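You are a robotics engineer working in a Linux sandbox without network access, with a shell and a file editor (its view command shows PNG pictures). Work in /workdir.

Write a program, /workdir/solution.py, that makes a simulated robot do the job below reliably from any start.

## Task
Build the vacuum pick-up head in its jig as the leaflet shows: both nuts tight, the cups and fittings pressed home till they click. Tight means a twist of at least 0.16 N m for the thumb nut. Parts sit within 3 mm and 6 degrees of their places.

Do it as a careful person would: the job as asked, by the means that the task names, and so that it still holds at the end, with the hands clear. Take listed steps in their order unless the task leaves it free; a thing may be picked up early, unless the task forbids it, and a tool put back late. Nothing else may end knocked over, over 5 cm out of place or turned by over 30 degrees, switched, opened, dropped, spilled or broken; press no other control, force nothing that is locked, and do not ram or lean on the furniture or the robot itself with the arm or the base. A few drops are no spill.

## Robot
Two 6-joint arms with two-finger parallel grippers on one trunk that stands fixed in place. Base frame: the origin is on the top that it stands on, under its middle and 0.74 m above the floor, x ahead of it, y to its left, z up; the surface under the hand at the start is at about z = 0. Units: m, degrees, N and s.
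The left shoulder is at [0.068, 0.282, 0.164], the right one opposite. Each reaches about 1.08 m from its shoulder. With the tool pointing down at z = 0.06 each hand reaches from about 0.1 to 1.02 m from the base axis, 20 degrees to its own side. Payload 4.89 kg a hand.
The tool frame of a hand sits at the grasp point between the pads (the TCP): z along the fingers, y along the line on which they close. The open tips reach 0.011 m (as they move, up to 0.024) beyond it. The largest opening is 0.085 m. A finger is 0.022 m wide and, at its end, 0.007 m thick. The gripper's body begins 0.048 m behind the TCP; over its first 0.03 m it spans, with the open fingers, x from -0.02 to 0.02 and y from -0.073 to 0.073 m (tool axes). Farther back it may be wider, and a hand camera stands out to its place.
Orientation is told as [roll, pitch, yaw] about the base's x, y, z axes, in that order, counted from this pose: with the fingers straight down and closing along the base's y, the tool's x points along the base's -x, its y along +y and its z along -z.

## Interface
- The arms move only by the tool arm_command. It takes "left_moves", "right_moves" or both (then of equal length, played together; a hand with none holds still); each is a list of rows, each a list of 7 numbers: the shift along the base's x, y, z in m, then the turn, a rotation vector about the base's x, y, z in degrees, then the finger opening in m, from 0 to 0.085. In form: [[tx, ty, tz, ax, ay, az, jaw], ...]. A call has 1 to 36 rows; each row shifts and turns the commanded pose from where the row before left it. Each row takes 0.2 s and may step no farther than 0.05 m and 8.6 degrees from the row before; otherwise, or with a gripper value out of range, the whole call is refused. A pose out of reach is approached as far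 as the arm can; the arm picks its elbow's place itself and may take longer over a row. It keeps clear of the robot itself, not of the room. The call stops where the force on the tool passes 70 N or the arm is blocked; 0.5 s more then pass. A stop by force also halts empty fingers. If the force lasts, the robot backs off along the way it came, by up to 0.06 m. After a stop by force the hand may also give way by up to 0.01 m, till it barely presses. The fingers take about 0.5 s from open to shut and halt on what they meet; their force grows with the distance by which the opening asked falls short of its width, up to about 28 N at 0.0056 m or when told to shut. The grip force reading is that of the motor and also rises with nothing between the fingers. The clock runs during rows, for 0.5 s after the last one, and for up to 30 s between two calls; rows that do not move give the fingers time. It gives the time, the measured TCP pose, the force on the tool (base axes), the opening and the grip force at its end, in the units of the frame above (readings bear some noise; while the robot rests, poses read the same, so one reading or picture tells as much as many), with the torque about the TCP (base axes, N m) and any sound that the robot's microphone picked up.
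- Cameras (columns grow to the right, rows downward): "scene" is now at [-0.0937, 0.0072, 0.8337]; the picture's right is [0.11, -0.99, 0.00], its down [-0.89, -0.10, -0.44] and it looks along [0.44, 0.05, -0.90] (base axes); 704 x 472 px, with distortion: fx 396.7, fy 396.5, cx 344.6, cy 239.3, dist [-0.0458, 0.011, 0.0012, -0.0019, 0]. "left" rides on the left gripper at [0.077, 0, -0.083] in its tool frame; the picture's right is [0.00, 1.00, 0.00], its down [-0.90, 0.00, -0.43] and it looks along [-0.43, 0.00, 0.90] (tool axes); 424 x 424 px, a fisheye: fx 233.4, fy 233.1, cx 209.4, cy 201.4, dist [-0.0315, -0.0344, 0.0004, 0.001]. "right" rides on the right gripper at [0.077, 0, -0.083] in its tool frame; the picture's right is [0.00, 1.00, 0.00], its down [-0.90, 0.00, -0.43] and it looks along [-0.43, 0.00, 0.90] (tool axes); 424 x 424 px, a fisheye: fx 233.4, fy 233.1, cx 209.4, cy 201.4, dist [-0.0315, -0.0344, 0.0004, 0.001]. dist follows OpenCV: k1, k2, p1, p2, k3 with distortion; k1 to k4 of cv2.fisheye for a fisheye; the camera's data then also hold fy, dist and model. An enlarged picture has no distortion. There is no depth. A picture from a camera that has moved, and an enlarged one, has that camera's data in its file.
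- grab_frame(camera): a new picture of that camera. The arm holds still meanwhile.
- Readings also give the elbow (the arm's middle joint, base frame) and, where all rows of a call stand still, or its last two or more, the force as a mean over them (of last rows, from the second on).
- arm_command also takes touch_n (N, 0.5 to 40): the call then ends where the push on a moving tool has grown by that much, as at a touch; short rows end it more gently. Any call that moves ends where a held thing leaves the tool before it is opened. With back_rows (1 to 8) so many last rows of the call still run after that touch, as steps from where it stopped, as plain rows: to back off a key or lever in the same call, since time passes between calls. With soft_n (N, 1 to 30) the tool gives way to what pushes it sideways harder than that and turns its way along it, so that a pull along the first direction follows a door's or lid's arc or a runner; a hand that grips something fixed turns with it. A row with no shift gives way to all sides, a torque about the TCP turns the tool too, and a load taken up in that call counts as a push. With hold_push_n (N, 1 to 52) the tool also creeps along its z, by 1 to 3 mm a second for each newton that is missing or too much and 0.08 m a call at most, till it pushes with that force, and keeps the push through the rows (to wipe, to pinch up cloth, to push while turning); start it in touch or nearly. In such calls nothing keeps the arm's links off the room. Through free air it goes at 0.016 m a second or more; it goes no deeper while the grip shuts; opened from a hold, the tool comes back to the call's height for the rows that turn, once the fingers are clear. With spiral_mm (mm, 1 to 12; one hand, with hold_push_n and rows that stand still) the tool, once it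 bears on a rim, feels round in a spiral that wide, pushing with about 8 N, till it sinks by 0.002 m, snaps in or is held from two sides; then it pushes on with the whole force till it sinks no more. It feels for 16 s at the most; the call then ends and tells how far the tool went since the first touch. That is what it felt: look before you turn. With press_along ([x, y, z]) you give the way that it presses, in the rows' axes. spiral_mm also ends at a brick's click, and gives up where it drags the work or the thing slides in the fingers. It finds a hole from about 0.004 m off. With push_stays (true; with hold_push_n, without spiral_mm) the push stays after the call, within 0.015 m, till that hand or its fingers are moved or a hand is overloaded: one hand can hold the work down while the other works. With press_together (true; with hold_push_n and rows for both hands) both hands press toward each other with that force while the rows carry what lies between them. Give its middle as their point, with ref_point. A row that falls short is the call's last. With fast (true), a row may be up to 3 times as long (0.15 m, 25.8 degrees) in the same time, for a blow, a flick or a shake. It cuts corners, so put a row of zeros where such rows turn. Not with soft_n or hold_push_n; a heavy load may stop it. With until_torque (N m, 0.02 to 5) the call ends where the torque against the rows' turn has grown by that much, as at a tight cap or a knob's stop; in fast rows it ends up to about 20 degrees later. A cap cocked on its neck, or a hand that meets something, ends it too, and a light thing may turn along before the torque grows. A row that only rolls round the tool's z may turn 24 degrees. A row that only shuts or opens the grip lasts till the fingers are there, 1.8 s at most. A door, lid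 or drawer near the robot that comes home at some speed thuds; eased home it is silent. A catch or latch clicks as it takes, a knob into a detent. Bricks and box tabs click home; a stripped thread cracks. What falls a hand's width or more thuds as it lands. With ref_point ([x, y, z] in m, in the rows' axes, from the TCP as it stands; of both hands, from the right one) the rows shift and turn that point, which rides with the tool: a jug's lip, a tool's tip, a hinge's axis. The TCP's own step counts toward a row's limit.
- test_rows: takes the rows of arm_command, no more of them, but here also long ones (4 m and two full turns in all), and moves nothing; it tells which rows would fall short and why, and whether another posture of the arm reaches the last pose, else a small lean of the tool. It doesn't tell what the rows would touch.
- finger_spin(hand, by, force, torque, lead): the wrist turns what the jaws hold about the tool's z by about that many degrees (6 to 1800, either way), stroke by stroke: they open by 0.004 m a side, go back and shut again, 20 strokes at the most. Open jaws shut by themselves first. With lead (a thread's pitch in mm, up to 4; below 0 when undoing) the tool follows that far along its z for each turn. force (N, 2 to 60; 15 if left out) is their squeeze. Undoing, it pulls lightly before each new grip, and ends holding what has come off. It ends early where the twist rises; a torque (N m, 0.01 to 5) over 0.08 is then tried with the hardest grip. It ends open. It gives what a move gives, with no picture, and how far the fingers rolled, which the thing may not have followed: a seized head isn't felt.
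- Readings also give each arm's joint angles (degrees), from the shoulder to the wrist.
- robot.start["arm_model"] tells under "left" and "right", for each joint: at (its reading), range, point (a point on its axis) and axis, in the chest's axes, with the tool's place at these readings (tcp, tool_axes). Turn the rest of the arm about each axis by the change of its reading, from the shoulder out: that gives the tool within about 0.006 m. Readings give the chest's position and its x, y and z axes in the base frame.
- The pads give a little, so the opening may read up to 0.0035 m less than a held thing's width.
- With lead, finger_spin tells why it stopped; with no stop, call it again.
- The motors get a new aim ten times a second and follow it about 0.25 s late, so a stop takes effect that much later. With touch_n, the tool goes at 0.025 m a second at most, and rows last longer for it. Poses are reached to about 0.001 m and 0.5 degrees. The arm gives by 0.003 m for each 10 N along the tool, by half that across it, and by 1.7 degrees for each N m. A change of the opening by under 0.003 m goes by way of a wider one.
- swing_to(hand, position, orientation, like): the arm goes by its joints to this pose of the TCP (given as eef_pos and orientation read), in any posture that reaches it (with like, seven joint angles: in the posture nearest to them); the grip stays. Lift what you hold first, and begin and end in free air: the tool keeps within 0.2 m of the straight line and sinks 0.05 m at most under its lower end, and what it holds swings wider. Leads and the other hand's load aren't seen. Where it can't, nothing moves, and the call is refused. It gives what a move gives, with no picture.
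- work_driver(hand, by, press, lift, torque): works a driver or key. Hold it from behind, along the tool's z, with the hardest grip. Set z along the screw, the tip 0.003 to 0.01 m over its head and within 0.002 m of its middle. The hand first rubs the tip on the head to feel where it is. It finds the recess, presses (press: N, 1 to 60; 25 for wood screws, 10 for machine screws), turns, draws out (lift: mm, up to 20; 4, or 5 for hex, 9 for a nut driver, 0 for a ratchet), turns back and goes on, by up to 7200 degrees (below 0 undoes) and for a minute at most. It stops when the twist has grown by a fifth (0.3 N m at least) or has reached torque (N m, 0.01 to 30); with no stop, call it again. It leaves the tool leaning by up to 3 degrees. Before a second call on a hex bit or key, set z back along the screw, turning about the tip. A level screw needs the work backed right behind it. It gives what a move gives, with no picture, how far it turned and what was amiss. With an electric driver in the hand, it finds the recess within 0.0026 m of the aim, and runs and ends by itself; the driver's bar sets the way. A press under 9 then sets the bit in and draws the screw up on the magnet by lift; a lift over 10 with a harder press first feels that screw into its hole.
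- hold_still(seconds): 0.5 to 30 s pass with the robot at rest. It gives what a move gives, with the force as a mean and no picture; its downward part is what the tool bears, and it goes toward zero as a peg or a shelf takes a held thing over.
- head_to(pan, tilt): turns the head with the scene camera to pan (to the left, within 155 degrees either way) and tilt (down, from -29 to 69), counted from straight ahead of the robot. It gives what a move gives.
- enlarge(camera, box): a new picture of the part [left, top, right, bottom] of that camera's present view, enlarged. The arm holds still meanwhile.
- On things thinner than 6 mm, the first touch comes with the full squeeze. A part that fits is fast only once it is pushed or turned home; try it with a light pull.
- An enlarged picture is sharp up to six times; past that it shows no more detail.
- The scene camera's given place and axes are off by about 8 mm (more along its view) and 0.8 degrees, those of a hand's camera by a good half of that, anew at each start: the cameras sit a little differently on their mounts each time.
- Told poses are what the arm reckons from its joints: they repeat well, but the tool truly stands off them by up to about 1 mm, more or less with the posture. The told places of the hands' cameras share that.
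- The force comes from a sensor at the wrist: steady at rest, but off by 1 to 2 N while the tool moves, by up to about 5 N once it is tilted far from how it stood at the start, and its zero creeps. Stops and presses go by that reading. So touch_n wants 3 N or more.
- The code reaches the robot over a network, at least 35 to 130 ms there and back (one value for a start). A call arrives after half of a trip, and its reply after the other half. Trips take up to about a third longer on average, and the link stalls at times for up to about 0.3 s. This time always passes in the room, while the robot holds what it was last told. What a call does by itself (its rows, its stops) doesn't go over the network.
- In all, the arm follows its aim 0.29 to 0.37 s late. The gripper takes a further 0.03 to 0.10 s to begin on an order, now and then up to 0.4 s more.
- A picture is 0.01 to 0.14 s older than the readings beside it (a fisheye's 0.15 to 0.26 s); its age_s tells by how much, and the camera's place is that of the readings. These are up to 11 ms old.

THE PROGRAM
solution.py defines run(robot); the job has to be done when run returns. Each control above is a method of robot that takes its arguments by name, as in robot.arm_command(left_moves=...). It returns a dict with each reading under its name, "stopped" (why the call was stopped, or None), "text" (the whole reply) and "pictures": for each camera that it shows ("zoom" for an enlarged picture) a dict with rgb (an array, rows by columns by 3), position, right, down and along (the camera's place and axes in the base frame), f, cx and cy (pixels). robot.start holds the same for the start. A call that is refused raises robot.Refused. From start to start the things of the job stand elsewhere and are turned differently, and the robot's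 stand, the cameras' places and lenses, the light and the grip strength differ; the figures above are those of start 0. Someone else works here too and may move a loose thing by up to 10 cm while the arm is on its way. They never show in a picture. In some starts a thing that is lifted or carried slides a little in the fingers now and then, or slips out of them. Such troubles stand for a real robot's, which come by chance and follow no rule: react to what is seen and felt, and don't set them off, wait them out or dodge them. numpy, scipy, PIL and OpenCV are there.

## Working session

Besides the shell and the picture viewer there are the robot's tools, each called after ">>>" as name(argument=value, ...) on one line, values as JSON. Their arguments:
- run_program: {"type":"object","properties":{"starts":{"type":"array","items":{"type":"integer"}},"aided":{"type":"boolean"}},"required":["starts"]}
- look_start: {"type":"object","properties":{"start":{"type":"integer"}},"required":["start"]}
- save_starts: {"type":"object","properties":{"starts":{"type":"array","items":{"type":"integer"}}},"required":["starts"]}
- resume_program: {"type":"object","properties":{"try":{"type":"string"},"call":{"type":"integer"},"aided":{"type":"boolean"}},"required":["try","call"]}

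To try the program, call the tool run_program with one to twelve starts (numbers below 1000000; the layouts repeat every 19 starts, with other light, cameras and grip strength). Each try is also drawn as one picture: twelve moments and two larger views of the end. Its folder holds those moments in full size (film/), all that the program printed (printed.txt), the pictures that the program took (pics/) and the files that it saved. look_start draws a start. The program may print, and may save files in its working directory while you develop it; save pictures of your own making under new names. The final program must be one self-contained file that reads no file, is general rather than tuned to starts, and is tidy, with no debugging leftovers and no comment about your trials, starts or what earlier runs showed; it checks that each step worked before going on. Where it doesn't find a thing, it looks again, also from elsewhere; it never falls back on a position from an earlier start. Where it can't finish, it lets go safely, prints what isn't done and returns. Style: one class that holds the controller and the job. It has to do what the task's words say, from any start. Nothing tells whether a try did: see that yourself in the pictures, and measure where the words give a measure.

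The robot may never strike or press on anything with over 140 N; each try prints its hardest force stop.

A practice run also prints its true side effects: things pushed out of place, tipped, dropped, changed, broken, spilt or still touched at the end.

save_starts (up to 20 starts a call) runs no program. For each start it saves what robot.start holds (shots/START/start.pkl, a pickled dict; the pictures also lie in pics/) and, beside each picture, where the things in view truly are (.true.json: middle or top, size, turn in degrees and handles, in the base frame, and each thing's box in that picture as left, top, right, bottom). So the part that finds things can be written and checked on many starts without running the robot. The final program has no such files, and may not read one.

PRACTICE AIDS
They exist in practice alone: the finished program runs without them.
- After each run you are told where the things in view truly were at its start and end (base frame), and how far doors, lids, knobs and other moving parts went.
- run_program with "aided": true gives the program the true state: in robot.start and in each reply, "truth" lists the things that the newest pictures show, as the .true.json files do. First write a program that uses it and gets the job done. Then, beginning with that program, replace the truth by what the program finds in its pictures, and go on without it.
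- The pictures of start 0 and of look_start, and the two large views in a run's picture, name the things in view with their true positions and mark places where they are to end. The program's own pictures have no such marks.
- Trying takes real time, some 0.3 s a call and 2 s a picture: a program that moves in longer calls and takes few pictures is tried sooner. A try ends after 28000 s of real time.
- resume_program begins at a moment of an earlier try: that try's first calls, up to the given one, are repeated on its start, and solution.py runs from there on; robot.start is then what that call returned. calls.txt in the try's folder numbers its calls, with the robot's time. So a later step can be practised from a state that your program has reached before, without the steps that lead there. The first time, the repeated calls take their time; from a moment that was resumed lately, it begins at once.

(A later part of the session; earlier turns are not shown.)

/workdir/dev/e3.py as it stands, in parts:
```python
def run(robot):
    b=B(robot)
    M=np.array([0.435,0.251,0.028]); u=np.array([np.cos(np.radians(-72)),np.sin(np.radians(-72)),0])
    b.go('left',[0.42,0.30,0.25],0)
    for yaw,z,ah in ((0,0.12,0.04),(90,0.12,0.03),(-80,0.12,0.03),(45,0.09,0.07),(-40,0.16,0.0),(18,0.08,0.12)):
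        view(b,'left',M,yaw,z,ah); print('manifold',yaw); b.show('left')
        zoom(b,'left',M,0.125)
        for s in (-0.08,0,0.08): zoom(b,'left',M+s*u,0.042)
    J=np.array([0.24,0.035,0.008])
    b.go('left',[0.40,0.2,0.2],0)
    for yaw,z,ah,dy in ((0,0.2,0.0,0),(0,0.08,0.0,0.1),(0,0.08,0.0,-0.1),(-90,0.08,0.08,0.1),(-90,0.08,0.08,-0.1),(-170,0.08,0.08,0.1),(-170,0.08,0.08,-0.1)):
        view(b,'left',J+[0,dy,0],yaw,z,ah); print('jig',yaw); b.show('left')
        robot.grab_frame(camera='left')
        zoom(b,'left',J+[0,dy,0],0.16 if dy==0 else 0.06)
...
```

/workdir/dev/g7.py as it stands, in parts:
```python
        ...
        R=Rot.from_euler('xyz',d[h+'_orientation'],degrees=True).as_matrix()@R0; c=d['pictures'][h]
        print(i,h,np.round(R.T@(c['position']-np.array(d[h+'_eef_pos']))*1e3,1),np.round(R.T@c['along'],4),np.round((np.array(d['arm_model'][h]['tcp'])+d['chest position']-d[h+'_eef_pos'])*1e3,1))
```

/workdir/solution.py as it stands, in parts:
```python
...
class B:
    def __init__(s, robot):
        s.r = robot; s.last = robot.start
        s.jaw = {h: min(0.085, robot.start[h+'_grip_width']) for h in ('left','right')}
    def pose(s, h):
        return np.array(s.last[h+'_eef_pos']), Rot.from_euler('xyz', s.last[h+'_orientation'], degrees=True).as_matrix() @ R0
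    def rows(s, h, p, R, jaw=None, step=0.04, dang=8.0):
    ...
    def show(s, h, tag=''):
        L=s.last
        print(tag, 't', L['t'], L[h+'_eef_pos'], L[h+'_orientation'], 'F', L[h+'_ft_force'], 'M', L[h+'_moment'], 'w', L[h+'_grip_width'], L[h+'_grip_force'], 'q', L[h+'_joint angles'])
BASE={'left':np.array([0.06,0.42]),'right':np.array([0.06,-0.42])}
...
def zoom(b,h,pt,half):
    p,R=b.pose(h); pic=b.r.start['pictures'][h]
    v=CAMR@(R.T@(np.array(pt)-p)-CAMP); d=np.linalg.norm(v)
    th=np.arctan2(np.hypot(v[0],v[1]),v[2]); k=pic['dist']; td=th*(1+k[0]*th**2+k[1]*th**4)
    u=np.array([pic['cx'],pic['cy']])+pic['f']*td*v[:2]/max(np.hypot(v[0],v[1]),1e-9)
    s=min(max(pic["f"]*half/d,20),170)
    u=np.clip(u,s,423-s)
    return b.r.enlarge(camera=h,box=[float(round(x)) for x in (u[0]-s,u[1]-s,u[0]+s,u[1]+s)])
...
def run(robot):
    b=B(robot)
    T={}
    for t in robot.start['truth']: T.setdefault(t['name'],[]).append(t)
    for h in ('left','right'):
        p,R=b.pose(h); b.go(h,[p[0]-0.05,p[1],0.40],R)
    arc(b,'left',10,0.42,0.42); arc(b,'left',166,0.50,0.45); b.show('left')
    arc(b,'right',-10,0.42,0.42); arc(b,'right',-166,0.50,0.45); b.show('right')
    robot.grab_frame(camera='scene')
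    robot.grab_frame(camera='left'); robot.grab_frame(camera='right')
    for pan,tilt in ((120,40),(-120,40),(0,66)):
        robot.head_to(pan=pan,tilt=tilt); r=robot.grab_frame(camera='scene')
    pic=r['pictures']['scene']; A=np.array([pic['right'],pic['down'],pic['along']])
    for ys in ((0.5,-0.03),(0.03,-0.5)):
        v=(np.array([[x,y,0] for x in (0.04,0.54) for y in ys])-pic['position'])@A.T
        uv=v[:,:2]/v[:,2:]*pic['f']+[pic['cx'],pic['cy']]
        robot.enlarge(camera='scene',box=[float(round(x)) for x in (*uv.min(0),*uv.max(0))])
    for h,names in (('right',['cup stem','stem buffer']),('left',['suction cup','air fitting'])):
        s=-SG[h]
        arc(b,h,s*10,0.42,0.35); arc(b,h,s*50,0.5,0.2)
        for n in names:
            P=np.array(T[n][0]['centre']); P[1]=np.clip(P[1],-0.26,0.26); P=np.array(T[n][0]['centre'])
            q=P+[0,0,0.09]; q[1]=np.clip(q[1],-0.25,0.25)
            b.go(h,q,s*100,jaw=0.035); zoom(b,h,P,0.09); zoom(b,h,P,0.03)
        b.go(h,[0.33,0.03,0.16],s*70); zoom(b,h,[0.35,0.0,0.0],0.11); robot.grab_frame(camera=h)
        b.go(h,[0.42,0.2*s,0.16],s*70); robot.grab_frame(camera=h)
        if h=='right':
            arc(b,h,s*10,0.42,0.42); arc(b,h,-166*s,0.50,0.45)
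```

```bash
cd /workdir; cat > main.py <<'EOF'
"""Builds the vacuum pick-up head in its jig, in the order of the leaflet."""
from types import SimpleNamespace as Record

import cv2
import numpy as np
from scipy.optimize import least_squares
from scipy.spatial.transform import Rotation

# ---------------------------------------------------------------- the robot
SIDE = {"left": 1, "right": -1}
OTHER = {"left": "right", "right": "left"}
WRIST_OFFSET = 0.134            # how far the tool hangs beside the arm's plane
POINTING_DOWN = np.diag([-1.0, 1.0, -1.0])
CAMERA_PLACE = np.array([0.077, 0.0, -0.083])
CAMERA_AXES = Rotation.from_euler("ZX", [90, -25.48], degrees=True).as_matrix()
FINGER_HALF_WIDTH = 0.011
PAD_LENGTH = 0.0375
WIDE_OPEN = 0.085

# ---------------------------------------------------------------- the parts
# The manifold's frame: the middle of its top between the studs, x along it, y toward the ports.
MANIFOLD_HEIGHT = 0.026
BORES = (-0.06, -0.02, 0.02, 0.06)
STUDS = (-0.1, 0.1)
PORTS = ((-0.054, "fitting"), (-0.018, "fitting"), (0.018, "sensor"), (0.054, "silencer"))
PORT_ROW = 0.029
RING_RADII = (0.011, 0.006)
COVER_SIZE = (0.224, 0.030, 0.006)
COVER_REST = 0.014
JIG_SIZE = (0.268, 0.092, 0.008)
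JIG_SCREW = (0.1242, 0.0375)
JIG_NEST = -0.0103              # the line of the bores, from the middle of the jig
BOARD_TOP = 0.013
WOOD = np.array([1.0, 0.8, 0.55])

# Round parts, upright: profile is (height, radius) from the foot up, painted the heights that
# have the paint, foot the foot's height where the part is laid out, bite the fingertips' height.
ROUND = {
    "buffer": Record(paint="red", foot=0.010, width=0.014, bite=0.007, painted=(0, 0.016),
                     profile=[(0, 0.006), (0.001, 0.007), (0.015, 0.007), (0.016, 0.006)]),
    "stem": Record(paint="brass", foot=0.010, width=0.008, bite=0.012, painted=(0, 0.035),
                   profile=[(0, 0.006), (0.001, 0.007), (0.004, 0.007), (0.004, 0.004), (0.027, 0.004),
                            (0.028, 0.0032), (0.028, 0.0025), (0.034, 0.0025), (0.035, 0.0017)]),
    "nut": Record(paint="brass", foot=0.0, width=0.022, bite=0.003, painted=(0, 0.015),
                  profile=[(0, 0.0107), (0.014, 0.0107), (0.015, 0.009)]),
    "fitting": Record(paint="blue", foot=0.006, width=0.014, bite=0.017, painted=(0.020, 0.029),
                      profile=[(0, 0.004), (0.007, 0.004), (0.007, 0.0075), (0.0199, 0.0075), (0.020, 0.007),
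                               (0.028, 0.007), (0.029, 0.0062)]),
    "sensor": Record(paint="orange", foot=0.006, width=0.018, bite=0.017, painted=(0.007, 0.029),
                     profile=[(0, 0.004), (0.0069, 0.004), (0.007, 0.009), (0.029, 0.009), (0.0291, 0.008),
                              (0.033, 0.008), (0.033, 0.006), (0.041, 0.006)]),
    "silencer": Record(paint="white", foot=0.006, width=0.016, bite=0.019, painted=(0.012, 0.042),
                       profile=[(0, 0.004), (0.007, 0.004), (0.007, 0.008), (0.012, 0.008), (0.039, 0.008),
                                (0.042, 0.006)]),
    "cup": Record(paint="green", foot=0.010, width=0.021, bite=0.008, painted=(0, 0.023),
                  profile=[(0, 0.007), (0.008, 0.007), (0.012, 0.0097), (0.017, 0.0102), (0.023, 0.0105)]),
}


class Setback(Exception):
    """A step did not go as it should."""


# ---------------------------------------------------------------- geometry
def rigid(axes=np.eye(3), place=(0, 0, 0)):
    pose = np.eye(4)
    pose[:3, :3], pose[:3, 3] = axes, place
    return pose


def level(place, yaw=0.0):
    return rigid(Rotation.from_euler("z", yaw, degrees=True).as_matrix(), place)


def tool_axes(yaw, pitch=0.0, roll=0.0):
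    return Rotation.from_euler("ZYX", [yaw, pitch, roll], degrees=True).as_matrix() @ POINTING_DOWN


def tool_angles(pose):
    return Rotation.from_matrix(pose[:3, :3] @ POINTING_DOWN).as_euler("ZYX", degrees=True)


def carried(pose, points):
    return np.asarray(points) @ pose[:3, :3].T + pose[:3, 3]


def nudged(pose, change):
    """The pose shifted and turned (radians) in its own axes."""
    return pose @ rigid(Rotation.from_rotvec(change[3:]).as_matrix(), change[:3])


def raised(pose, height):
    return rigid(place=(0, 0, height)) @ pose


def wrapped(angle, period=360):
    return (angle + period / 2) % period - period / 2


def bearing(vector):
    return np.degrees(np.arctan2(vector[1], vector[0]))


def heading(angle):
    return np.array([np.cos(np.radians(angle)), np.sin(np.radians(angle)), 0.0])


def lean(pose):
    return np.degrees(np.arccos(np.clip(pose[2, 2], -1, 1)))


def tip_reach(opening):
    """How far the fingertips stand out beyond the tool's point at this opening."""
    return np.sqrt(0.05715 ** 2 - (opening / 2 - 0.005) ** 2) - 0.0330


def corners(low, high):
    return np.array([[x, y, z] for x in (low[0], high[0]) for y in (low[1], high[1]) for z in (low[2], high[2])])


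def circle(centre, radius, count=48, inward=False):
    """An outline: points, tangents and outward directions."""
    angles = np.arange(count) * 2 * np.pi / count
    out = np.stack([np.cos(angles), np.sin(angles), 0 * angles], 1)
    return np.stack([np.add(centre, radius * out), np.cross([0, 0, 1], out), -out if inward else out])


def line(start, end, out, count):
    points = np.linspace(start, end, count)
    along = (points[-1] - points[0]) / np.linalg.norm(points[-1] - points[0])
    return np.stack([points, np.tile(along, (count, 1)), np.tile(out, (count, 1))])


def rectangle(length, width, z=0.0):
    x, y, gap = length / 2, width / 2, 0.003
    sides = [line((gap - x, s * y, z), (x - gap, s * y, z), (0, s, 0), 70) for s in (-1, 1)]
    return sides + [line((s * x, gap - y, z), (s * x, y - gap, z), (s, 0, 0), 16) for s in (-1, 1)]


def project(view, points):
    local = (np.asarray(points) - view.pose[:3, 3]) @ view.pose[:3, :3]
    return local[..., :2] / np.maximum(local[..., 2:], 1e-3) * view.f + view.centre


def on_plane(view, pixels, z):
    flat = (np.asarray(pixels, float) - view.centre) / view.f
    rays = np.concatenate([flat, np.ones(flat.shape[:-1] + (1,))], -1) @ view.pose[:3, :3].T
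    return view.pose[:3, 3] + rays * (z - view.pose[2, 3]) / rays[..., 2:]


def hidden(view, points, boxes):
    """Which points lie behind or in one of the boxes (pose, low corner, high corner)."""
    covered = np.zeros(len(points), bool)
    for pose, low, high in boxes:
        inverse = np.linalg.inv(pose)
        eye = carried(inverse, view.pose[:3, 3])
        rays = carried(inverse, points) - eye + 1e-12
        first, second = (np.asarray(low) - eye) / rays, (np.asarray(high) - eye) / rays
        enter, leave = np.minimum(first, second).max(1), np.maximum(first, second).min(1)
        covered |= (enter < leave) & (enter < 1) & (leave > 0)
    return covered


def paints(rgb):
    """Masks of the colours that the parts have, from a white-balanced picture."""
    red, green, blue = np.moveaxis(rgb + 4, -1, 0)
    warm, cool, bright = np.log(red / green), np.log(blue / green), rgb.max(-1)
    lit = bright > 24
    return {"red": lit & (warm > 0.75) & (cool > -0.55),
            "orange": lit & (warm > 0.56) & (cool < -0.55) & (warm > 0.45 - 0.12 * cool),
            "brass": lit & (cool < -0.72) & (warm < 0.5 - 0.12 * cool),
            "green": (bright > 14) & (warm < -0.2) & (cool < 0.0),
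            "blue": lit & (cool > 0.17) & (warm < 0.02),
            "white": (np.abs(warm - 0.06) < 0.16) & (cool > -0.27) & (cool < 0.1) & (bright > 70)}


class HeadBuilder:
    """Drives the arms and cameras and does the job."""

    def __init__(self, robot):
        self.robot = robot
        self.now = robot.start
        chest = np.array(self.now["chest position"])
        self.foot = {h: (chest + self.now["arm_model"][h]["point"][0]) * [1, 1, 0] for h in SIDE}
        self.lens = dict(robot.start["pictures"])
        self.jaw = {h: WIDE_OPEN for h in SIDE}
        self.mount = {h: rigid(CAMERA_AXES, CAMERA_PLACE) for h in SIDE}
        self.scene_mount = np.eye(4)
        self.calibrated = set()
        self.gain = {}
        self.hand = None            # the working hand; the other one is parked
        self.seen = {}              # rough poses of the things, by kind
        self.jig = None
        self.manifold = None
        self.built = []             # (kind, pose in the manifold's frame) of what is in place

    # ------------------------------------------------------------ the arms
    def pose(self, hand=None):
        hand = hand or self.hand
        roll, pitch, yaw = self.now[hand + "_orientation"]
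        return rigid(tool_axes(yaw, pitch, roll), self.now[hand + "_eef_pos"])

    def opening(self):
        return self.now[self.hand + "_grip_width"]

    def force(self):
        return np.array(self.now[self.hand + "_ft_force"])

    def arm_bearing(self, hand, place):
        """The bearing of the arm's plane when its tool is at this place."""
        span = (place - self.foot[hand])[:2]
        aside = np.degrees(np.arcsin(min(1.0, WRIST_OFFSET / np.linalg.norm(span))))
        return wrapped(bearing(span) + SIDE[hand] * aside)

    def path(self, hand, start, goal, step=0.04):
        """Poses along a straight line; the wrist turns the way that keeps it off its stops."""
        ends = np.array([tool_angles(start), tool_angles(goal)])
        for angles, pose in zip(ends, (start, goal)):
            arm = self.arm_bearing(hand, pose[:3, 3])
            angles[0] = arm + wrapped(angles[0] - arm)
        shift = goal[:3, 3] - start[:3, 3]
        count = int(max(np.linalg.norm(shift) / step, np.abs(ends[1] - ends[0]).sum() / 8)) + 1
        return [rigid(tool_axes(*(ends[0] + share * (ends[1] - ends[0]))), start[:3, 3] + share * shift)
                for share in np.arange(1, count + 1) / count]

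    def rows(self, hand, poses):
        rows, before = [], self.pose(hand)
        for pose in poses:
            turn = Rotation.from_matrix(pose[:3, :3] @ before[:3, :3].T).as_rotvec(degrees=True)
            rows.append([float(v) for v in (*(pose[:3, 3] - before[:3, 3]), *turn, self.jaw[hand])])
            before = pose
        return rows

    def play(self, hand, poses, **options):
        rows = self.rows(hand, poses)
        for first in range(0, len(rows), 36):
            self.now = self.robot.arm_command(**{hand + "_moves": rows[first:first + 36]}, **options)
            if self.now["stopped"]:
                break
        return self.now

    def route(self, goals, step=0.04):
        poses = [self.pose()]
        for goal in goals:
            poses += self.path(self.hand, poses[-1], goal, step) + [goal]
        return poses[1:]

    def move(self, *goals, step=0.04):
        """Goes through free air by these poses and comes to rest at the last."""
        self.play(self.hand, self.route(goals, step) + [goals[-1]])
        if np.linalg.norm(self.pose()[:3, 3] - goals[-1][:3, 3]) > 0.005:
            raise Setback(f"the {self.hand} hand did not get there: {self.now['stopped']}")

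    def over(self, goal, tips):
        """The way to a pose that keeps the fingertips at least this high between up and down."""
        here, floor = self.pose(), tips + 0.028
        up, across = raised(here, max(0, floor - here[2, 3])), raised(goal, max(0, floor - goal[2, 3]))
        return [up] * bool(here[2, 3] < floor - 0.003) + [across] + [goal] * bool(goal[2, 3] < floor)

    def reachable(self, goals):
        poses = [self.pose()]
        for goal in goals:
            way = self.path(self.hand, poses[-1], goal)
            poses += way[::-6][::-1]
        reply = self.robot.test_rows(**{self.hand + "_moves": self.rows(self.hand, poses[1:])})
        return "fall short" not in reply["text"]

    def feel_to(self, goal, force, **options):
        """Goes toward a pose till the tool meets this force; tells how far short it stopped."""
        self.play(self.hand, self.path(self.hand, self.pose(), goal, 0.003), touch_n=force, **options)
        return np.linalg.norm(self.pose()[:3, 3] - goal[:3, 3])

    def set_jaw(self, opening):
        self.jaw[self.hand] = float(np.clip(opening, 0, WIDE_OPEN))
        self.play(self.hand, [self.pose()])

    def swing(self, hand, direction, radius, height):
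        """Turns the whole arm about its foot, the tool pointing down and facing outward."""
        here = self.pose(hand)
        arm = self.arm_bearing(hand, here[:3, 3])
        span = np.sqrt(max(np.sum((here[:2, 3] - self.foot[hand][:2]) ** 2) - WRIST_OFFSET ** 2, 0))
        yaw, pitch, roll = tool_angles(here)
        start = np.array([arm, span, here[2, 3], wrapped(yaw - arm), pitch, roll])
        change = np.array([direction, radius, height, 0, 0, 0]) - start
        shift = np.radians(abs(change[0])) * (max(span, radius) + 0.03) + np.hypot(*change[1:3])
        count = int(max(shift / 0.048, (abs(change[0] + change[3]) + np.abs(change[4:]).sum()) / 8)) + 1
        poses = []
        for share in np.arange(1, count + 1) / count:
            arm, span, z, twist, pitch, roll = start + share * change
            place = self.foot[hand] + span * heading(arm) + WRIST_OFFSET * heading(arm - 90 * SIDE[hand])
            poses.append(rigid(tool_axes(arm + twist, pitch, roll), place + [0, 0, z]))
        self.play(hand, poses)

    def park(self, hand):
        """Swings the arm to the back, where its shoulder and its shadow are off the work."""
        here = self.pose(hand)
        self.play(hand, self.path(hand, here, raised(here, max(0, min(0.12, 0.38 - here[2, 3])))))
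        self.swing(hand, 0, 0.42, 0.40)
        self.swing(hand, 166 * SIDE[hand], 0.50, 0.45)
        if hand == self.hand:
            self.hand = None

    def use(self, hand):
        if hand == self.hand:
            return
        if self.hand:
            self.park(self.hand)
        self.swing(hand, 0, 0.42, 0.40)
        self.swing(hand, -40 * SIDE[hand], 0.44, 0.22)
        self.hand = hand
        if hand not in self.calibrated:
            self.calibrate()

    # ------------------------------------------------------------ the cameras
    def look(self, points, camera=None):
        """An enlarged, white-balanced view that holds these points."""
        camera = camera or self.hand
        lens = self.lens[camera]
        if camera == "scene":
            eye = rigid(np.array([lens["right"], lens["down"], lens["along"]]).T, lens["position"])
        else:
            eye = self.pose() @ self.mount[camera]
        flat = project(Record(pose=eye, f=1.0, centre=0.0), points)
        low, high = flat.min(0), flat.max(0)
        window = np.array([low, [high[0], low[1]], high, [low[0], high[1]]])
        if lens["model"] == "fisheye":
            radius = np.linalg.norm(window, axis=1, keepdims=True)
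            angle = np.arctan(radius)
            window = window / radius * angle * (1 + lens["dist"][0] * angle ** 2 + lens["dist"][1] * angle ** 4)
        pixels = window * lens["f"] + [lens["cx"], lens["cy"]]
        size = np.array(lens["rgb"].shape[1::-1])
        low = np.clip(np.floor([pixels[[0, 3], 0].mean(), pixels[[0, 1], 1].mean()]), 0, size - 24)
        high = np.clip(np.ceil([pixels[[1, 2], 0].mean(), pixels[[2, 3], 1].mean()]), low + 24, size)
        picture = self.robot.enlarge(camera=camera, box=[float(v) for v in (*low, *high)])["pictures"]["zoom"]
        return self.view_of(camera, picture)

    def view_of(self, camera, picture):
        rgb = cv2.GaussianBlur(np.asarray(picture["rgb"], np.float32), (0, 0), 0.9)
        if camera not in self.gain:
            wood = np.median(rgb[(rgb[..., 0] > 1.2 * rgb[..., 2]) & (rgb[..., 1] > 50)], axis=0)
            self.gain[camera] = (WOOD / WOOD[1] * wood[1] / wood).astype(np.float32)
        rgb = rgb * self.gain[camera]
        axes = Rotation.from_matrix(np.array([picture["right"], picture["down"], picture["along"]]).T).as_matrix()
        view = Record(camera=camera, rgb=rgb, paints=paints(rgb), f=picture["f"], boxes=[],
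                      centre=np.array([picture["cx"], picture["cy"]]), size=np.array(rgb.shape[1::-1]))
        if camera == "scene":
            view.pose = self.scene_mount @ rigid(axes, picture["position"])
        else:
            view.tool = rigid(axes @ CAMERA_AXES.T, self.pose()[:3, 3])
            view.pose = view.tool @ self.mount[camera]
            view.boxes = self.gripper_boxes(view.tool, self.opening())
        return view

    @staticmethod
    def gripper_boxes(tool, opening):
        tip, inner, half = tip_reach(opening) + 0.001, opening / 2 - 0.0007, FINGER_HALF_WIDTH + 0.001
        boxes = [(tool, (-0.021, -0.075, -0.12), (0.021, 0.075, -0.03))]
        for side in (tool, tool @ level((0, 0, 0), 180)):
            boxes += [(side, (-half, inner, -0.03), (half, inner + 0.010, tip)),
                      (side, (-half, inner, -0.03), (half, inner + 0.018, tip - 0.018)),
                      (side, (-0.02, inner + 0.003, -0.03), (0.02, inner + 0.035, tip - PAD_LENGTH + 0.003))]
        return boxes

    # ------------------------------------------------------------ matching shapes to pictures
    def find_edges(self, view, pose, outline, reach):
        """Where the outline's points lie in the picture, searched square to it within reach."""
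        (points, tangents, outward), colours = outline
        world = carried(pose, points)
        pixels = project(view, world)
        along = project(view, carried(pose, points + 1e-4 * tangents)) - pixels
        normals = along[:, ::-1] * [1, -1] / np.maximum(np.linalg.norm(along, axis=1, keepdims=True), 1e-9)
        normals *= np.sign(np.sum(normals * (project(view, carried(pose, points + 1e-4 * outward)) - pixels), 1))[:, None]
        keep = ((pixels > 5) & (pixels < view.size - 6)).all(1) & ~hidden(view, world, view.boxes)
        if keep.sum() < 8:
            return None
        points, pixels, normals, colours = points[keep], pixels[keep], normals[keep], colours[keep]
        scale = view.f / ((world[keep] - view.pose[:3, 3]) @ view.pose[:3, 2])
        half = int(2 * max(reach * np.median(scale), 2.5)) + 5
        steps = np.arange(-half, half + 1) / 2
        probes = (pixels[:, None] + steps[:, None] * normals[:, None]).astype(np.float32)
        shades = cv2.remap(view.rgb, probes, None, cv2.INTER_LINEAR, borderMode=cv2.BORDER_REPLICATE)
        slope = np.linalg.norm(shades[:, 6:-4] - shades[:, 4:-6], axis=-1)
        fits = np.ones(slope.shape)
        for colour in set(colours) - {""}:
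            painted = cv2.remap(view.paints[colour].astype(np.uint8), probes[colours == colour], None, cv2.INTER_NEAREST)
            fits[colours == colour] = painted[:, :-10] * (1 - 0.75 * painted[:, 10:])
        best = np.clip((slope * fits).argmax(1), 1, slope.shape[1] - 2)
        index = np.arange(len(best))
        before, peak, after = (slope[index, best + k] for k in (-1, 0, 1))
        between = np.clip(0.5 * (before - after) / np.minimum(before - 2 * peak + after, -1e-6), -1, 1)
        found = (peak > 2.5) & (fits[index, best] > 0)
        edges = pixels + (steps[best + 5] + between / 2)[:, None] * normals
        return Record(view=view, sought=len(found), points=points[found], edges=edges[found],
                      normals=normals[found], scale=scale[found])

    def fit(self, views, outline_of, pose, slack, reaches=(0.003, 0.0015, 0.0007), mount_slack=None):
        """Fits a thing's pose to the edges in the views; slack (m, degrees; own axes) tells how far it
        may be off. With mount_slack the camera's mount is fitted too. Returns the pose and the share
        of its outline that the pictures confirm."""
        slack = np.array([*slack, *(mount_slack or np.zeros(6))]) * np.tile([1, 1, 1, *np.radians([1, 1, 1])], 2)
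        free, amounts = slack > 0, np.zeros(np.count_nonzero(slack))
        eyes = {id(view): view.pose for view in views}

        def posed(amounts):
            change = np.zeros(12)
            change[free] = amounts * slack[free]
            for view in views:
                view.pose = nudged(eyes[id(view)], change[6:])
            return nudged(pose, change[:6])

        def misses(amounts):
            trial = posed(amounts)
            return np.concatenate([np.sum((project(m.view, carried(trial, m.points)) - m.edges) * m.normals, 1) / m.scale
                                   for m in matches])

        def cost(amounts):
            miss, soft = misses(amounts), reach / 4
            weight = np.sqrt(25 * len(views) / len(miss)) / 1e-4
            return np.r_[weight * soft * np.sign(miss) * np.sqrt(np.log1p((miss / soft) ** 2)), amounts]

        for reach in reaches:
            trial = posed(amounts)
            matches = [m for m in (self.find_edges(v, trial, outline_of(v, trial), reach) for v in views) if m]
            if sum(len(m.points) for m in matches) < 12:
                return trial, 0.0
            amounts = least_squares(cost, amounts, max_nfev=25).x
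        tolerance = np.maximum(0.0004, 1.2 / np.concatenate([m.scale for m in matches]))
        share = np.sum(np.abs(misses(amounts)) < tolerance) / sum(m.sought for m in matches)
        return posed(amounts), share

    @staticmethod
    def joined(pieces):
        """One outline from (piece, colour of its inner side) pairs."""
        return (np.concatenate([piece for piece, _ in pieces], 1),
                np.concatenate([[colour] * piece.shape[1] for piece, colour in pieces]))

    def ring_outline(self, *_):
        return self.joined([(circle((x, PORT_ROW, 0), radius, inward=radius < 0.01), ROUND[kind].paint)
                            for x, kind in PORTS for radius in RING_RADII])

    def cover_outline(self, view, pose):
        """The cover's frame is in the middle of its underside; a side that shows ends at the lower edge."""
        eye = carried(np.linalg.inv(pose), view.pose[:3, 3])
        pieces = []
        for top, bottom in zip(rectangle(*COVER_SIZE), rectangle(*COVER_SIZE[:2])):
            pieces.append((bottom if (eye - top[0, 0]) @ top[2, 0] > 0 else top, "blue"))
        return self.joined(pieces)

    def jig_outline(self, *_):
        screws = [circle((x * JIG_SCREW[0], y * JIG_SCREW[1], 0), 0.004, 24) for x in (-1, 1) for y in (-1, 1)]
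        return self.joined([(piece, "") for piece in rectangle(*JIG_SIZE[:2], -0.0004) + screws])

    @staticmethod
    def silhouette(view, pose, kind):
        """The mask of a round part's paint as the view would show it."""
        part = ROUND[kind]
        mask = np.zeros(view.size[::-1], np.uint8)
        rims = [project(view, carried(pose, circle((0, 0, z), r, 32)[0])) for z, r in part.profile]
        eye = carried(np.linalg.inv(pose), view.pose[:3, 3])
        heights = np.array(part.profile)[:, 0]
        middles = (heights[1:] + heights[:-1]) / 2
        for k in np.argsort(-np.abs(middles - eye[2])):
            hull = cv2.convexHull(np.round(np.clip(np.r_[rims[k], rims[k + 1]], -5e3, 5e3) * 8).astype(np.int32))
            cv2.fillConvexPoly(mask, hull, int(part.painted[0] <= middles[k] <= part.painted[1]), shift=3)
        return mask

    def round_outline(self, kind, floor=-1.0):
        """The outline of a round part's paint, as far as it stands above the floor."""
        part = ROUND[kind]
        profile = [(z, r) for z, r in part.profile if part.painted[0] <= z <= part.painted[1]]

        def outline(view, pose):
            eye = carried(np.linalg.inv(pose), view.pose[:3, 3])
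            pieces = [circle((0, 0, z), r, int(r * 9000)) for z, r in profile]
            for (z0, r0), (z1, r1) in zip(profile, profile[1:]):
                if z1 - z0 < 0.002:
                    continue
                cosine = (r0 + (r1 - r0) / (z1 - z0) * (eye[2] - z0)) / np.hypot(*eye[:2])
                for side in (-1, 1) if abs(cosine) < 0.95 else ():
                    out = heading(bearing(eye) + side * np.degrees(np.arccos(cosine)))
                    pieces.append(line(r0 * out + (0, 0, z0), r1 * out + (0, 0, z1), out, int((z1 - z0) * 1400)))
            shape = np.concatenate(pieces, 1)
            mask = self.silhouette(view, pose, kind)
            depth = cv2.distanceTransform(mask, cv2.DIST_L2, 3) + cv2.distanceTransform(1 - mask, cv2.DIST_L2, 3)
            world = carried(pose, shape[0])
            pixels = project(view, world)
            outside = project(view, carried(pose, shape[0] + 0.0004 * shape[2])) - pixels
            outside = pixels + 2.5 * outside / np.maximum(np.linalg.norm(outside, axis=1, keepdims=True), 1e-9)
            at, beyond = (tuple(np.clip(np.round(p), 0, view.size - 1).astype(int).T[::-1]) for p in (pixels, outside))
            keep = (depth[at] < 1.5) & (mask[beyond] == 0) & (world[:, 2] > floor)
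            return self.joined([(shape[:, keep], part.paint)])

        return outline

    def matched(self, view, pose, kind, within):
        """The pose of a round part, slid at its height to where its paint shows."""
        mask = self.silhouette(view, pose, kind)
        left, top, width, height = cv2.boundingRect(mask)
        if width == 0:
            return pose, 0.0
        middle = carried(pose, (0, 0, np.mean(ROUND[kind].painted)))
        margin = int(within * view.f / np.linalg.norm(middle - view.pose[:3, 3]))
        rim = max(3, min(width, height) // 6)
        shape = np.pad(mask[top:top + height, left:left + width], rim)
        halo = cv2.dilate(shape, np.ones((2 * rim + 1,) * 2, np.uint8)) - shape
        pattern = (shape / shape.sum() - 0.7 * halo / halo.sum()).astype(np.float32)
        paint = np.pad(view.paints[ROUND[kind].paint].astype(np.float32), margin + rim)
        scores = cv2.matchTemplate(paint[top:top + height + 2 * (margin + rim), left:left + width + 2 * (margin + rim)],
                                   pattern, cv2.TM_CCORR)
        _, score, _, best = cv2.minMaxLoc(scores)
        there = on_plane(view, project(view, middle) + best - margin, middle[2])
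        return rigid(place=there - middle) @ pose, score

    @staticmethod
    def patches(view, colour, z, smallest):
        """The patches of a colour on the table's work area, as if they lay flat at this height."""
        found = []
        mask = cv2.morphologyEx(view.paints[colour].astype(np.uint8), cv2.MORPH_CLOSE, np.ones((3, 3), np.uint8))
        for contour in cv2.findContours(mask, cv2.RETR_EXTERNAL, cv2.CHAIN_APPROX_NONE)[0]:
            rim = (on_plane(view, contour[:, 0], z)[:, :2] * 1000).astype(np.float32)
            (x, y), sides, angle = cv2.minAreaRect(rim)
            area = cv2.contourArea(rim) / 1e6
            if area > smallest and -60 < x < 560 and abs(y) < 560:
                found.append(Record(place=np.array([x / 1000, y / 1000, z]), area=area, long=max(sides) / 1000,
                                    short=min(sides) / 1000, angle=angle + 90 * (sides[1] > sides[0])))
        return found

    # ------------------------------------------------------------ finding things
    def spot_manifold(self, view, z):
        """The manifold, from its orange ring and the two blue ones in line with it."""
        def rings(colour):
            return [p.place for p in self.patches(view, colour, z, 1.5e-4) if p.long < 0.03]

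        blue = rings("blue")
        for orange in rings("orange"):
            for far in blue:
                if abs(np.linalg.norm(orange - far) - 0.072) < 0.008 and any(
                        np.linalg.norm(near - (orange + far) / 2) < 0.004 for near in blue):
                    return [level((orange + far) / 2, bearing(orange - far)) @ rigid(place=(0.018, -PORT_ROW, 0))]
        return []

    def spot_cover(self, view, z):
        return [level(p.place - (0, 0, COVER_SIZE[2]), wrapped(p.angle + 90, 180) - 90)
                for p in self.patches(view, "blue", z + COVER_SIZE[2], 0.004)
                if 0.19 < p.long < 0.26 and p.short < 0.05]

    def spot_jig(self, view):
        return [level(p.place, wrapped(p.angle + 90, 180) - 90) for p in self.patches(view, "white", JIG_SIZE[2], 0.012)
                if 0.24 < p.long < 0.31 and 0.07 < p.short < 0.125 and p.place[0] < 0.45]

    def spot_round(self, view, kind):
        part = ROUND[kind]
        middle = np.mean(part.painted)
        found = []
        for patch in self.patches(view, part.paint, part.foot + middle, 4e-5):
            if patch.long > 0.06:
                continue
            pose, score = self.matched(view, rigid(place=patch.place - (0, 0, middle)), kind, 0.006)
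            if score > 0.4:
                found.append((score, pose))
        return found

    def survey(self):
        """Looks the table over with the head camera while both arms are parked."""
        self.now = self.robot.head_to(pan=0, tilt=64)
        picture = self.robot.grab_frame(camera="scene")["pictures"]["scene"]
        self.lens["scene"] = picture
        views = [self.look(corners((0.04, y - 0.2, 0), (0.56, y + 0.2, 0)), "scene") for y in (0, 0.27, -0.27)]
        self.seen = {kind: [] for kind in (*ROUND, "manifold", "cover", "jig")}
        for view in views:
            self.seen["manifold"] += self.spot_manifold(view, MANIFOLD_HEIGHT)
            self.seen["cover"] += self.spot_cover(view, COVER_REST)
            self.seen["jig"] += self.spot_jig(view)
            for kind in ROUND:
                self.seen[kind] += self.spot_round(view, kind)
        return views

    def calibrate(self):
        """Fits the hand camera's mount to pictures of the manifold's rings from all round."""
        hand = self.hand
        rings = corners((-0.072, PORT_ROW - 0.018, 0), (0.072, PORT_ROW + 0.018, 0))
        middle = carried(self.manifold, (0, PORT_ROW, 0))
        arm = self.arm_bearing(hand, middle)
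        self.jaw[hand] = WIDE_OPEN
        self.move(rigid(tool_axes(arm), middle + (0, 0, 0.17)))
        view = self.look(corners(middle - (0.13, 0.13, 0), middle + (0.13, 0.13, 0)))
        found = self.spot_manifold(view, middle[2])
        if not found:
            raise Setback("the manifold is not where it was")
        self.manifold, _ = self.fit([view], self.ring_outline, found[0], (0.01, 0.01, 0, 0, 0, 3))
        middle = carried(self.manifold, (0, PORT_ROW, 0))
        views, spotted = [], []
        for turn, pitch, height, ahead in ((0, 0, 0.17, 0), (-60, -15, 0.11, -0.01), (-130, 0, 0.10, 0.03), (-60, 0, 0.09, 0),
                                           (0, 15, 0.10, 0.02), (65, 0, 0.08, -0.02), (130, 0, 0.11, 0.03)):
            self.move(rigid(tool_axes(arm + turn, pitch), middle + ahead * heading(arm + turn) + (0, 0, height)))
            views.append(self.look(carried(self.manifold, rings)))
            views[-1].boxes += self.built_boxes()
        self.manifold, share = self.fit(views, self.ring_outline, self.manifold, (0.01, 0.01, 0.0005, 0, 0, 3),
                                        (0.009, 0.004, 0.002, 0.001), (0.005, 0.005, 0.005, 0.7, 0.7, 0.7))
        if share < 0.6:
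            raise Setback("the camera could not be calibrated")
        self.mount[hand] = np.linalg.inv(views[0].tool) @ views[0].pose
        self.calibrated.add(hand)

    def built_boxes(self):
        boxes = []
        for kind, pose in self.built:
            if kind == "cover":
                half = np.array(COVER_SIZE) * (0.5, 0.52, 0)
                boxes.append((self.manifold @ pose, -half, half + (0, 0, COVER_SIZE[2])))
            elif kind != "buffer":
                half, height = ROUND[kind].width / 2, ROUND[kind].profile[-1][0]
                boxes.append((self.manifold @ pose, (-half, -half, 0), (half, half, height)))
        return boxes


def run(robot):
    HeadBuilder(robot).build()
EOF
cat > dev/tail.py <<'EOF'


# ======== development harness ========
import pickle, time, traceback
np.set_printoptions(suppress=True, linewidth=200, precision=4)
LOG = open('log.txt', 'w')
def log(*a):
    print(*a, file=LOG, flush=True)
def pv(T):
    return f"[{T[0,3]*1e3:.1f} {T[1,3]*1e3:.1f} {T[2,3]*1e3:.1f}] ypr{np.round(Rotation.from_matrix(T[:3,:3]).as_euler('ZYX',degrees=True),1)}"
class Spy:
    def __init__(s, r): s.r = r; s.start = r.start; s.Refused = r.Refused; s.n = 0
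    def __getattr__(s, name):
        def call(**kw):
            out = getattr(s.r, name)(**kw); s.n += 1
            if name in ('arm_command', 'finger_spin', 'hold_still'):
                h = kw.get('hand') or ('left' if 'left_moves' in kw else 'right' if 'right_moves' in kw else getattr(s, 'h', 'right')); s.h = h
                rows = kw.get(h + '_moves', [[0] * 7])
                opts = {k: v for k, v in kw.items() if not k.endswith('_moves')}
                extra = [l for l in out['text'].split('\n') if not l.startswith(('t:', 'left_', 'right_', 'chest', 'head pan', 'left joints', 'right joints', 'truth'))]
                log(f"#{s.n} t{out['t']} {name[:4]} {h[0]} n{len(rows)} j{rows[-1][6]*1e3:.0f} {opts or ''} -> {np.round(np.array(out[h+'_eef_pos'])*1e3,1).tolist()} {out[h+'_orientation']} F{out[h+'_ft_force']} M{out[h+'_moment']} w{out[h+'_grip_width']*1e3:.1f} g{out[h+'_grip_force']}", out['stopped'] or '', *extra)
            elif name == 'test_rows':
                log(f"#{s.n} test", out['text'][:150])
            return out
        return call
class Dev(HeadBuilder):
    nv = 0
    def view_of(self, camera, picture):
        v = super().view_of(camera, picture); v.n = self.robot.n
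        pickle.dump({**{k: x for k, x in vars(v).items() if k not in ('rgb', 'paints')}, 'raw': np.asarray(picture['rgb']), 'gain': self.gain[camera]}, open(f'v{v.n:04d}.pkl', 'wb'))
        return v
    def fit(self, views, outline_of, pose, slack, *a, **k):
        out, share = super().fit(views, outline_of, pose, slack, *a, **k)
        d = np.linalg.inv(pose) @ out
        log(f"   fit v{[v.n for v in views]} {getattr(outline_of,'__name__','')} share {share:.2f} pose {pv(out)} delta {pv(d)}")
        for v in views:
            im = np.clip(v.rgb, 0, 255).astype(np.uint8)[:, :, ::-1].copy()
            m = self.find_edges(v, out, outline_of(v, out), 0.0007)
            if m:
                for p in project(v, carried(out, m.points)): cv2.circle(im, tuple(np.round(p * 8).astype(int)), 6, (0, 255, 0), -1, cv2.LINE_AA, 3)
            cv2.imwrite(f'f{v.n:04d}.png', im)
        return out, share
def run(robot):
    b = Dev(Spy(robot))
    try:
        experiment(b) if 'experiment' in globals() else b.build()
    except Exception:
        log(traceback.format_exc()); print(traceback.format_exc()[-600:])
EOF
cat > dev/x1.py <<'EOF'
def experiment(b):
    b.park('left'); b.park('right')
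    b.survey()
    for k,v in b.seen.items():
        log(k,[ (round(x[0],2),np.round(x[1][:2,3]*1e3).tolist()) if isinstance(x,tuple) else pv(x) for x in v])
    b.manifold=b.seen['manifold'][0]; M0=b.manifold
    for h in ('left','right'):
        b.use(h); log('mount',pv(np.linalg.inv(rigid(CAMERA_AXES,CAMERA_PLACE))@b.mount[h]))
    off=(b.manifold-M0)[:3,3]*[1,1,0]
    jig=rigid(place=off)@b.seen['jig'][0]
    b.move(rigid(tool_axes(90),jig[:3,3]+[0,0.06,0.2]))
    v=b.look(carried(jig,corners((-0.15,-0.06,0),(0.15,0.06,0))))
    b.fit([v],b.jig_outline,jig,(0.01,0.01,0,0,0,3),(0.008,0.003,0.0015))
    # fingertip reach
    for w in (0.0,0.02,0.04,0.06,0.085):
        b.jaw['right']=w
        p=jig[:3,3]*[1,1,0]+[0,0,0.008+tip_reach(w)]
        b.move(rigid(tool_axes(0),p+[0,0,0.03]),rigid(tool_axes(0),p+[0,0,0.005]))
        b.feel_to(rigid(tool_axes(0),p-[0,0,0.005]),4); b.now=b.robot.hold_still(seconds=0.6)
        b.move(rigid(tool_axes(0),p+[0,0,0.03]))
    b.move(rigid(tool_axes(60),[0.25,0.1,0.13]))
    b.jaw['right']=0.03
    if b.robot.start['head pan, tilt'][0]==6.2:
      for rad,ang in ((0.105,-62),(0.113,-4),(0.117,-70),(0.12,-20),(0.127,-82),(0.135,-15),(0.135,-78),(0.15,-10),(0.15,-50)):
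        p=b.foot['left']+rad*heading(ang)+[0,0,0.017]
        res=[]
        for pitch in (0,-8,-15,-22):
            R=tool_axes(ang+180,pitch); g=rigid(R,p-R[:,2]*0.024)
            res.append(b.reachable([raised(g,0.06),g]))
        log('REACH',rad,ang,res)
      for p in ((0.069,0.132),(0.092,0.051),(0.109,0.045),(0.086,0.141),(0.06,0.09),(0.143,0.042)):
        res=[]
        for yaw in (0,60,120,180):
            g=rigid(tool_axes(yaw),(*p,0.041)); res.append(b.reachable([raised(g,0.06),g]))
        log('POST',p,res)
EOF
cat > mk.sh <<'EOF'
#!/bin/bash
cd /workdir; cat main.py dev/tail.py $@ > solution.py
EOF
chmod +x mk.sh; ./mk.sh dev/x1.py; python3 -c "
import solution as s, numpy as np; print(np.round(s.CAMERA_AXES.T,3))"; rm -f log.txt
```

```text
[[ 0.     1.    -0.   ]
 [-0.903  0.    -0.43 ]
 [-0.43   0.     0.903]]
```

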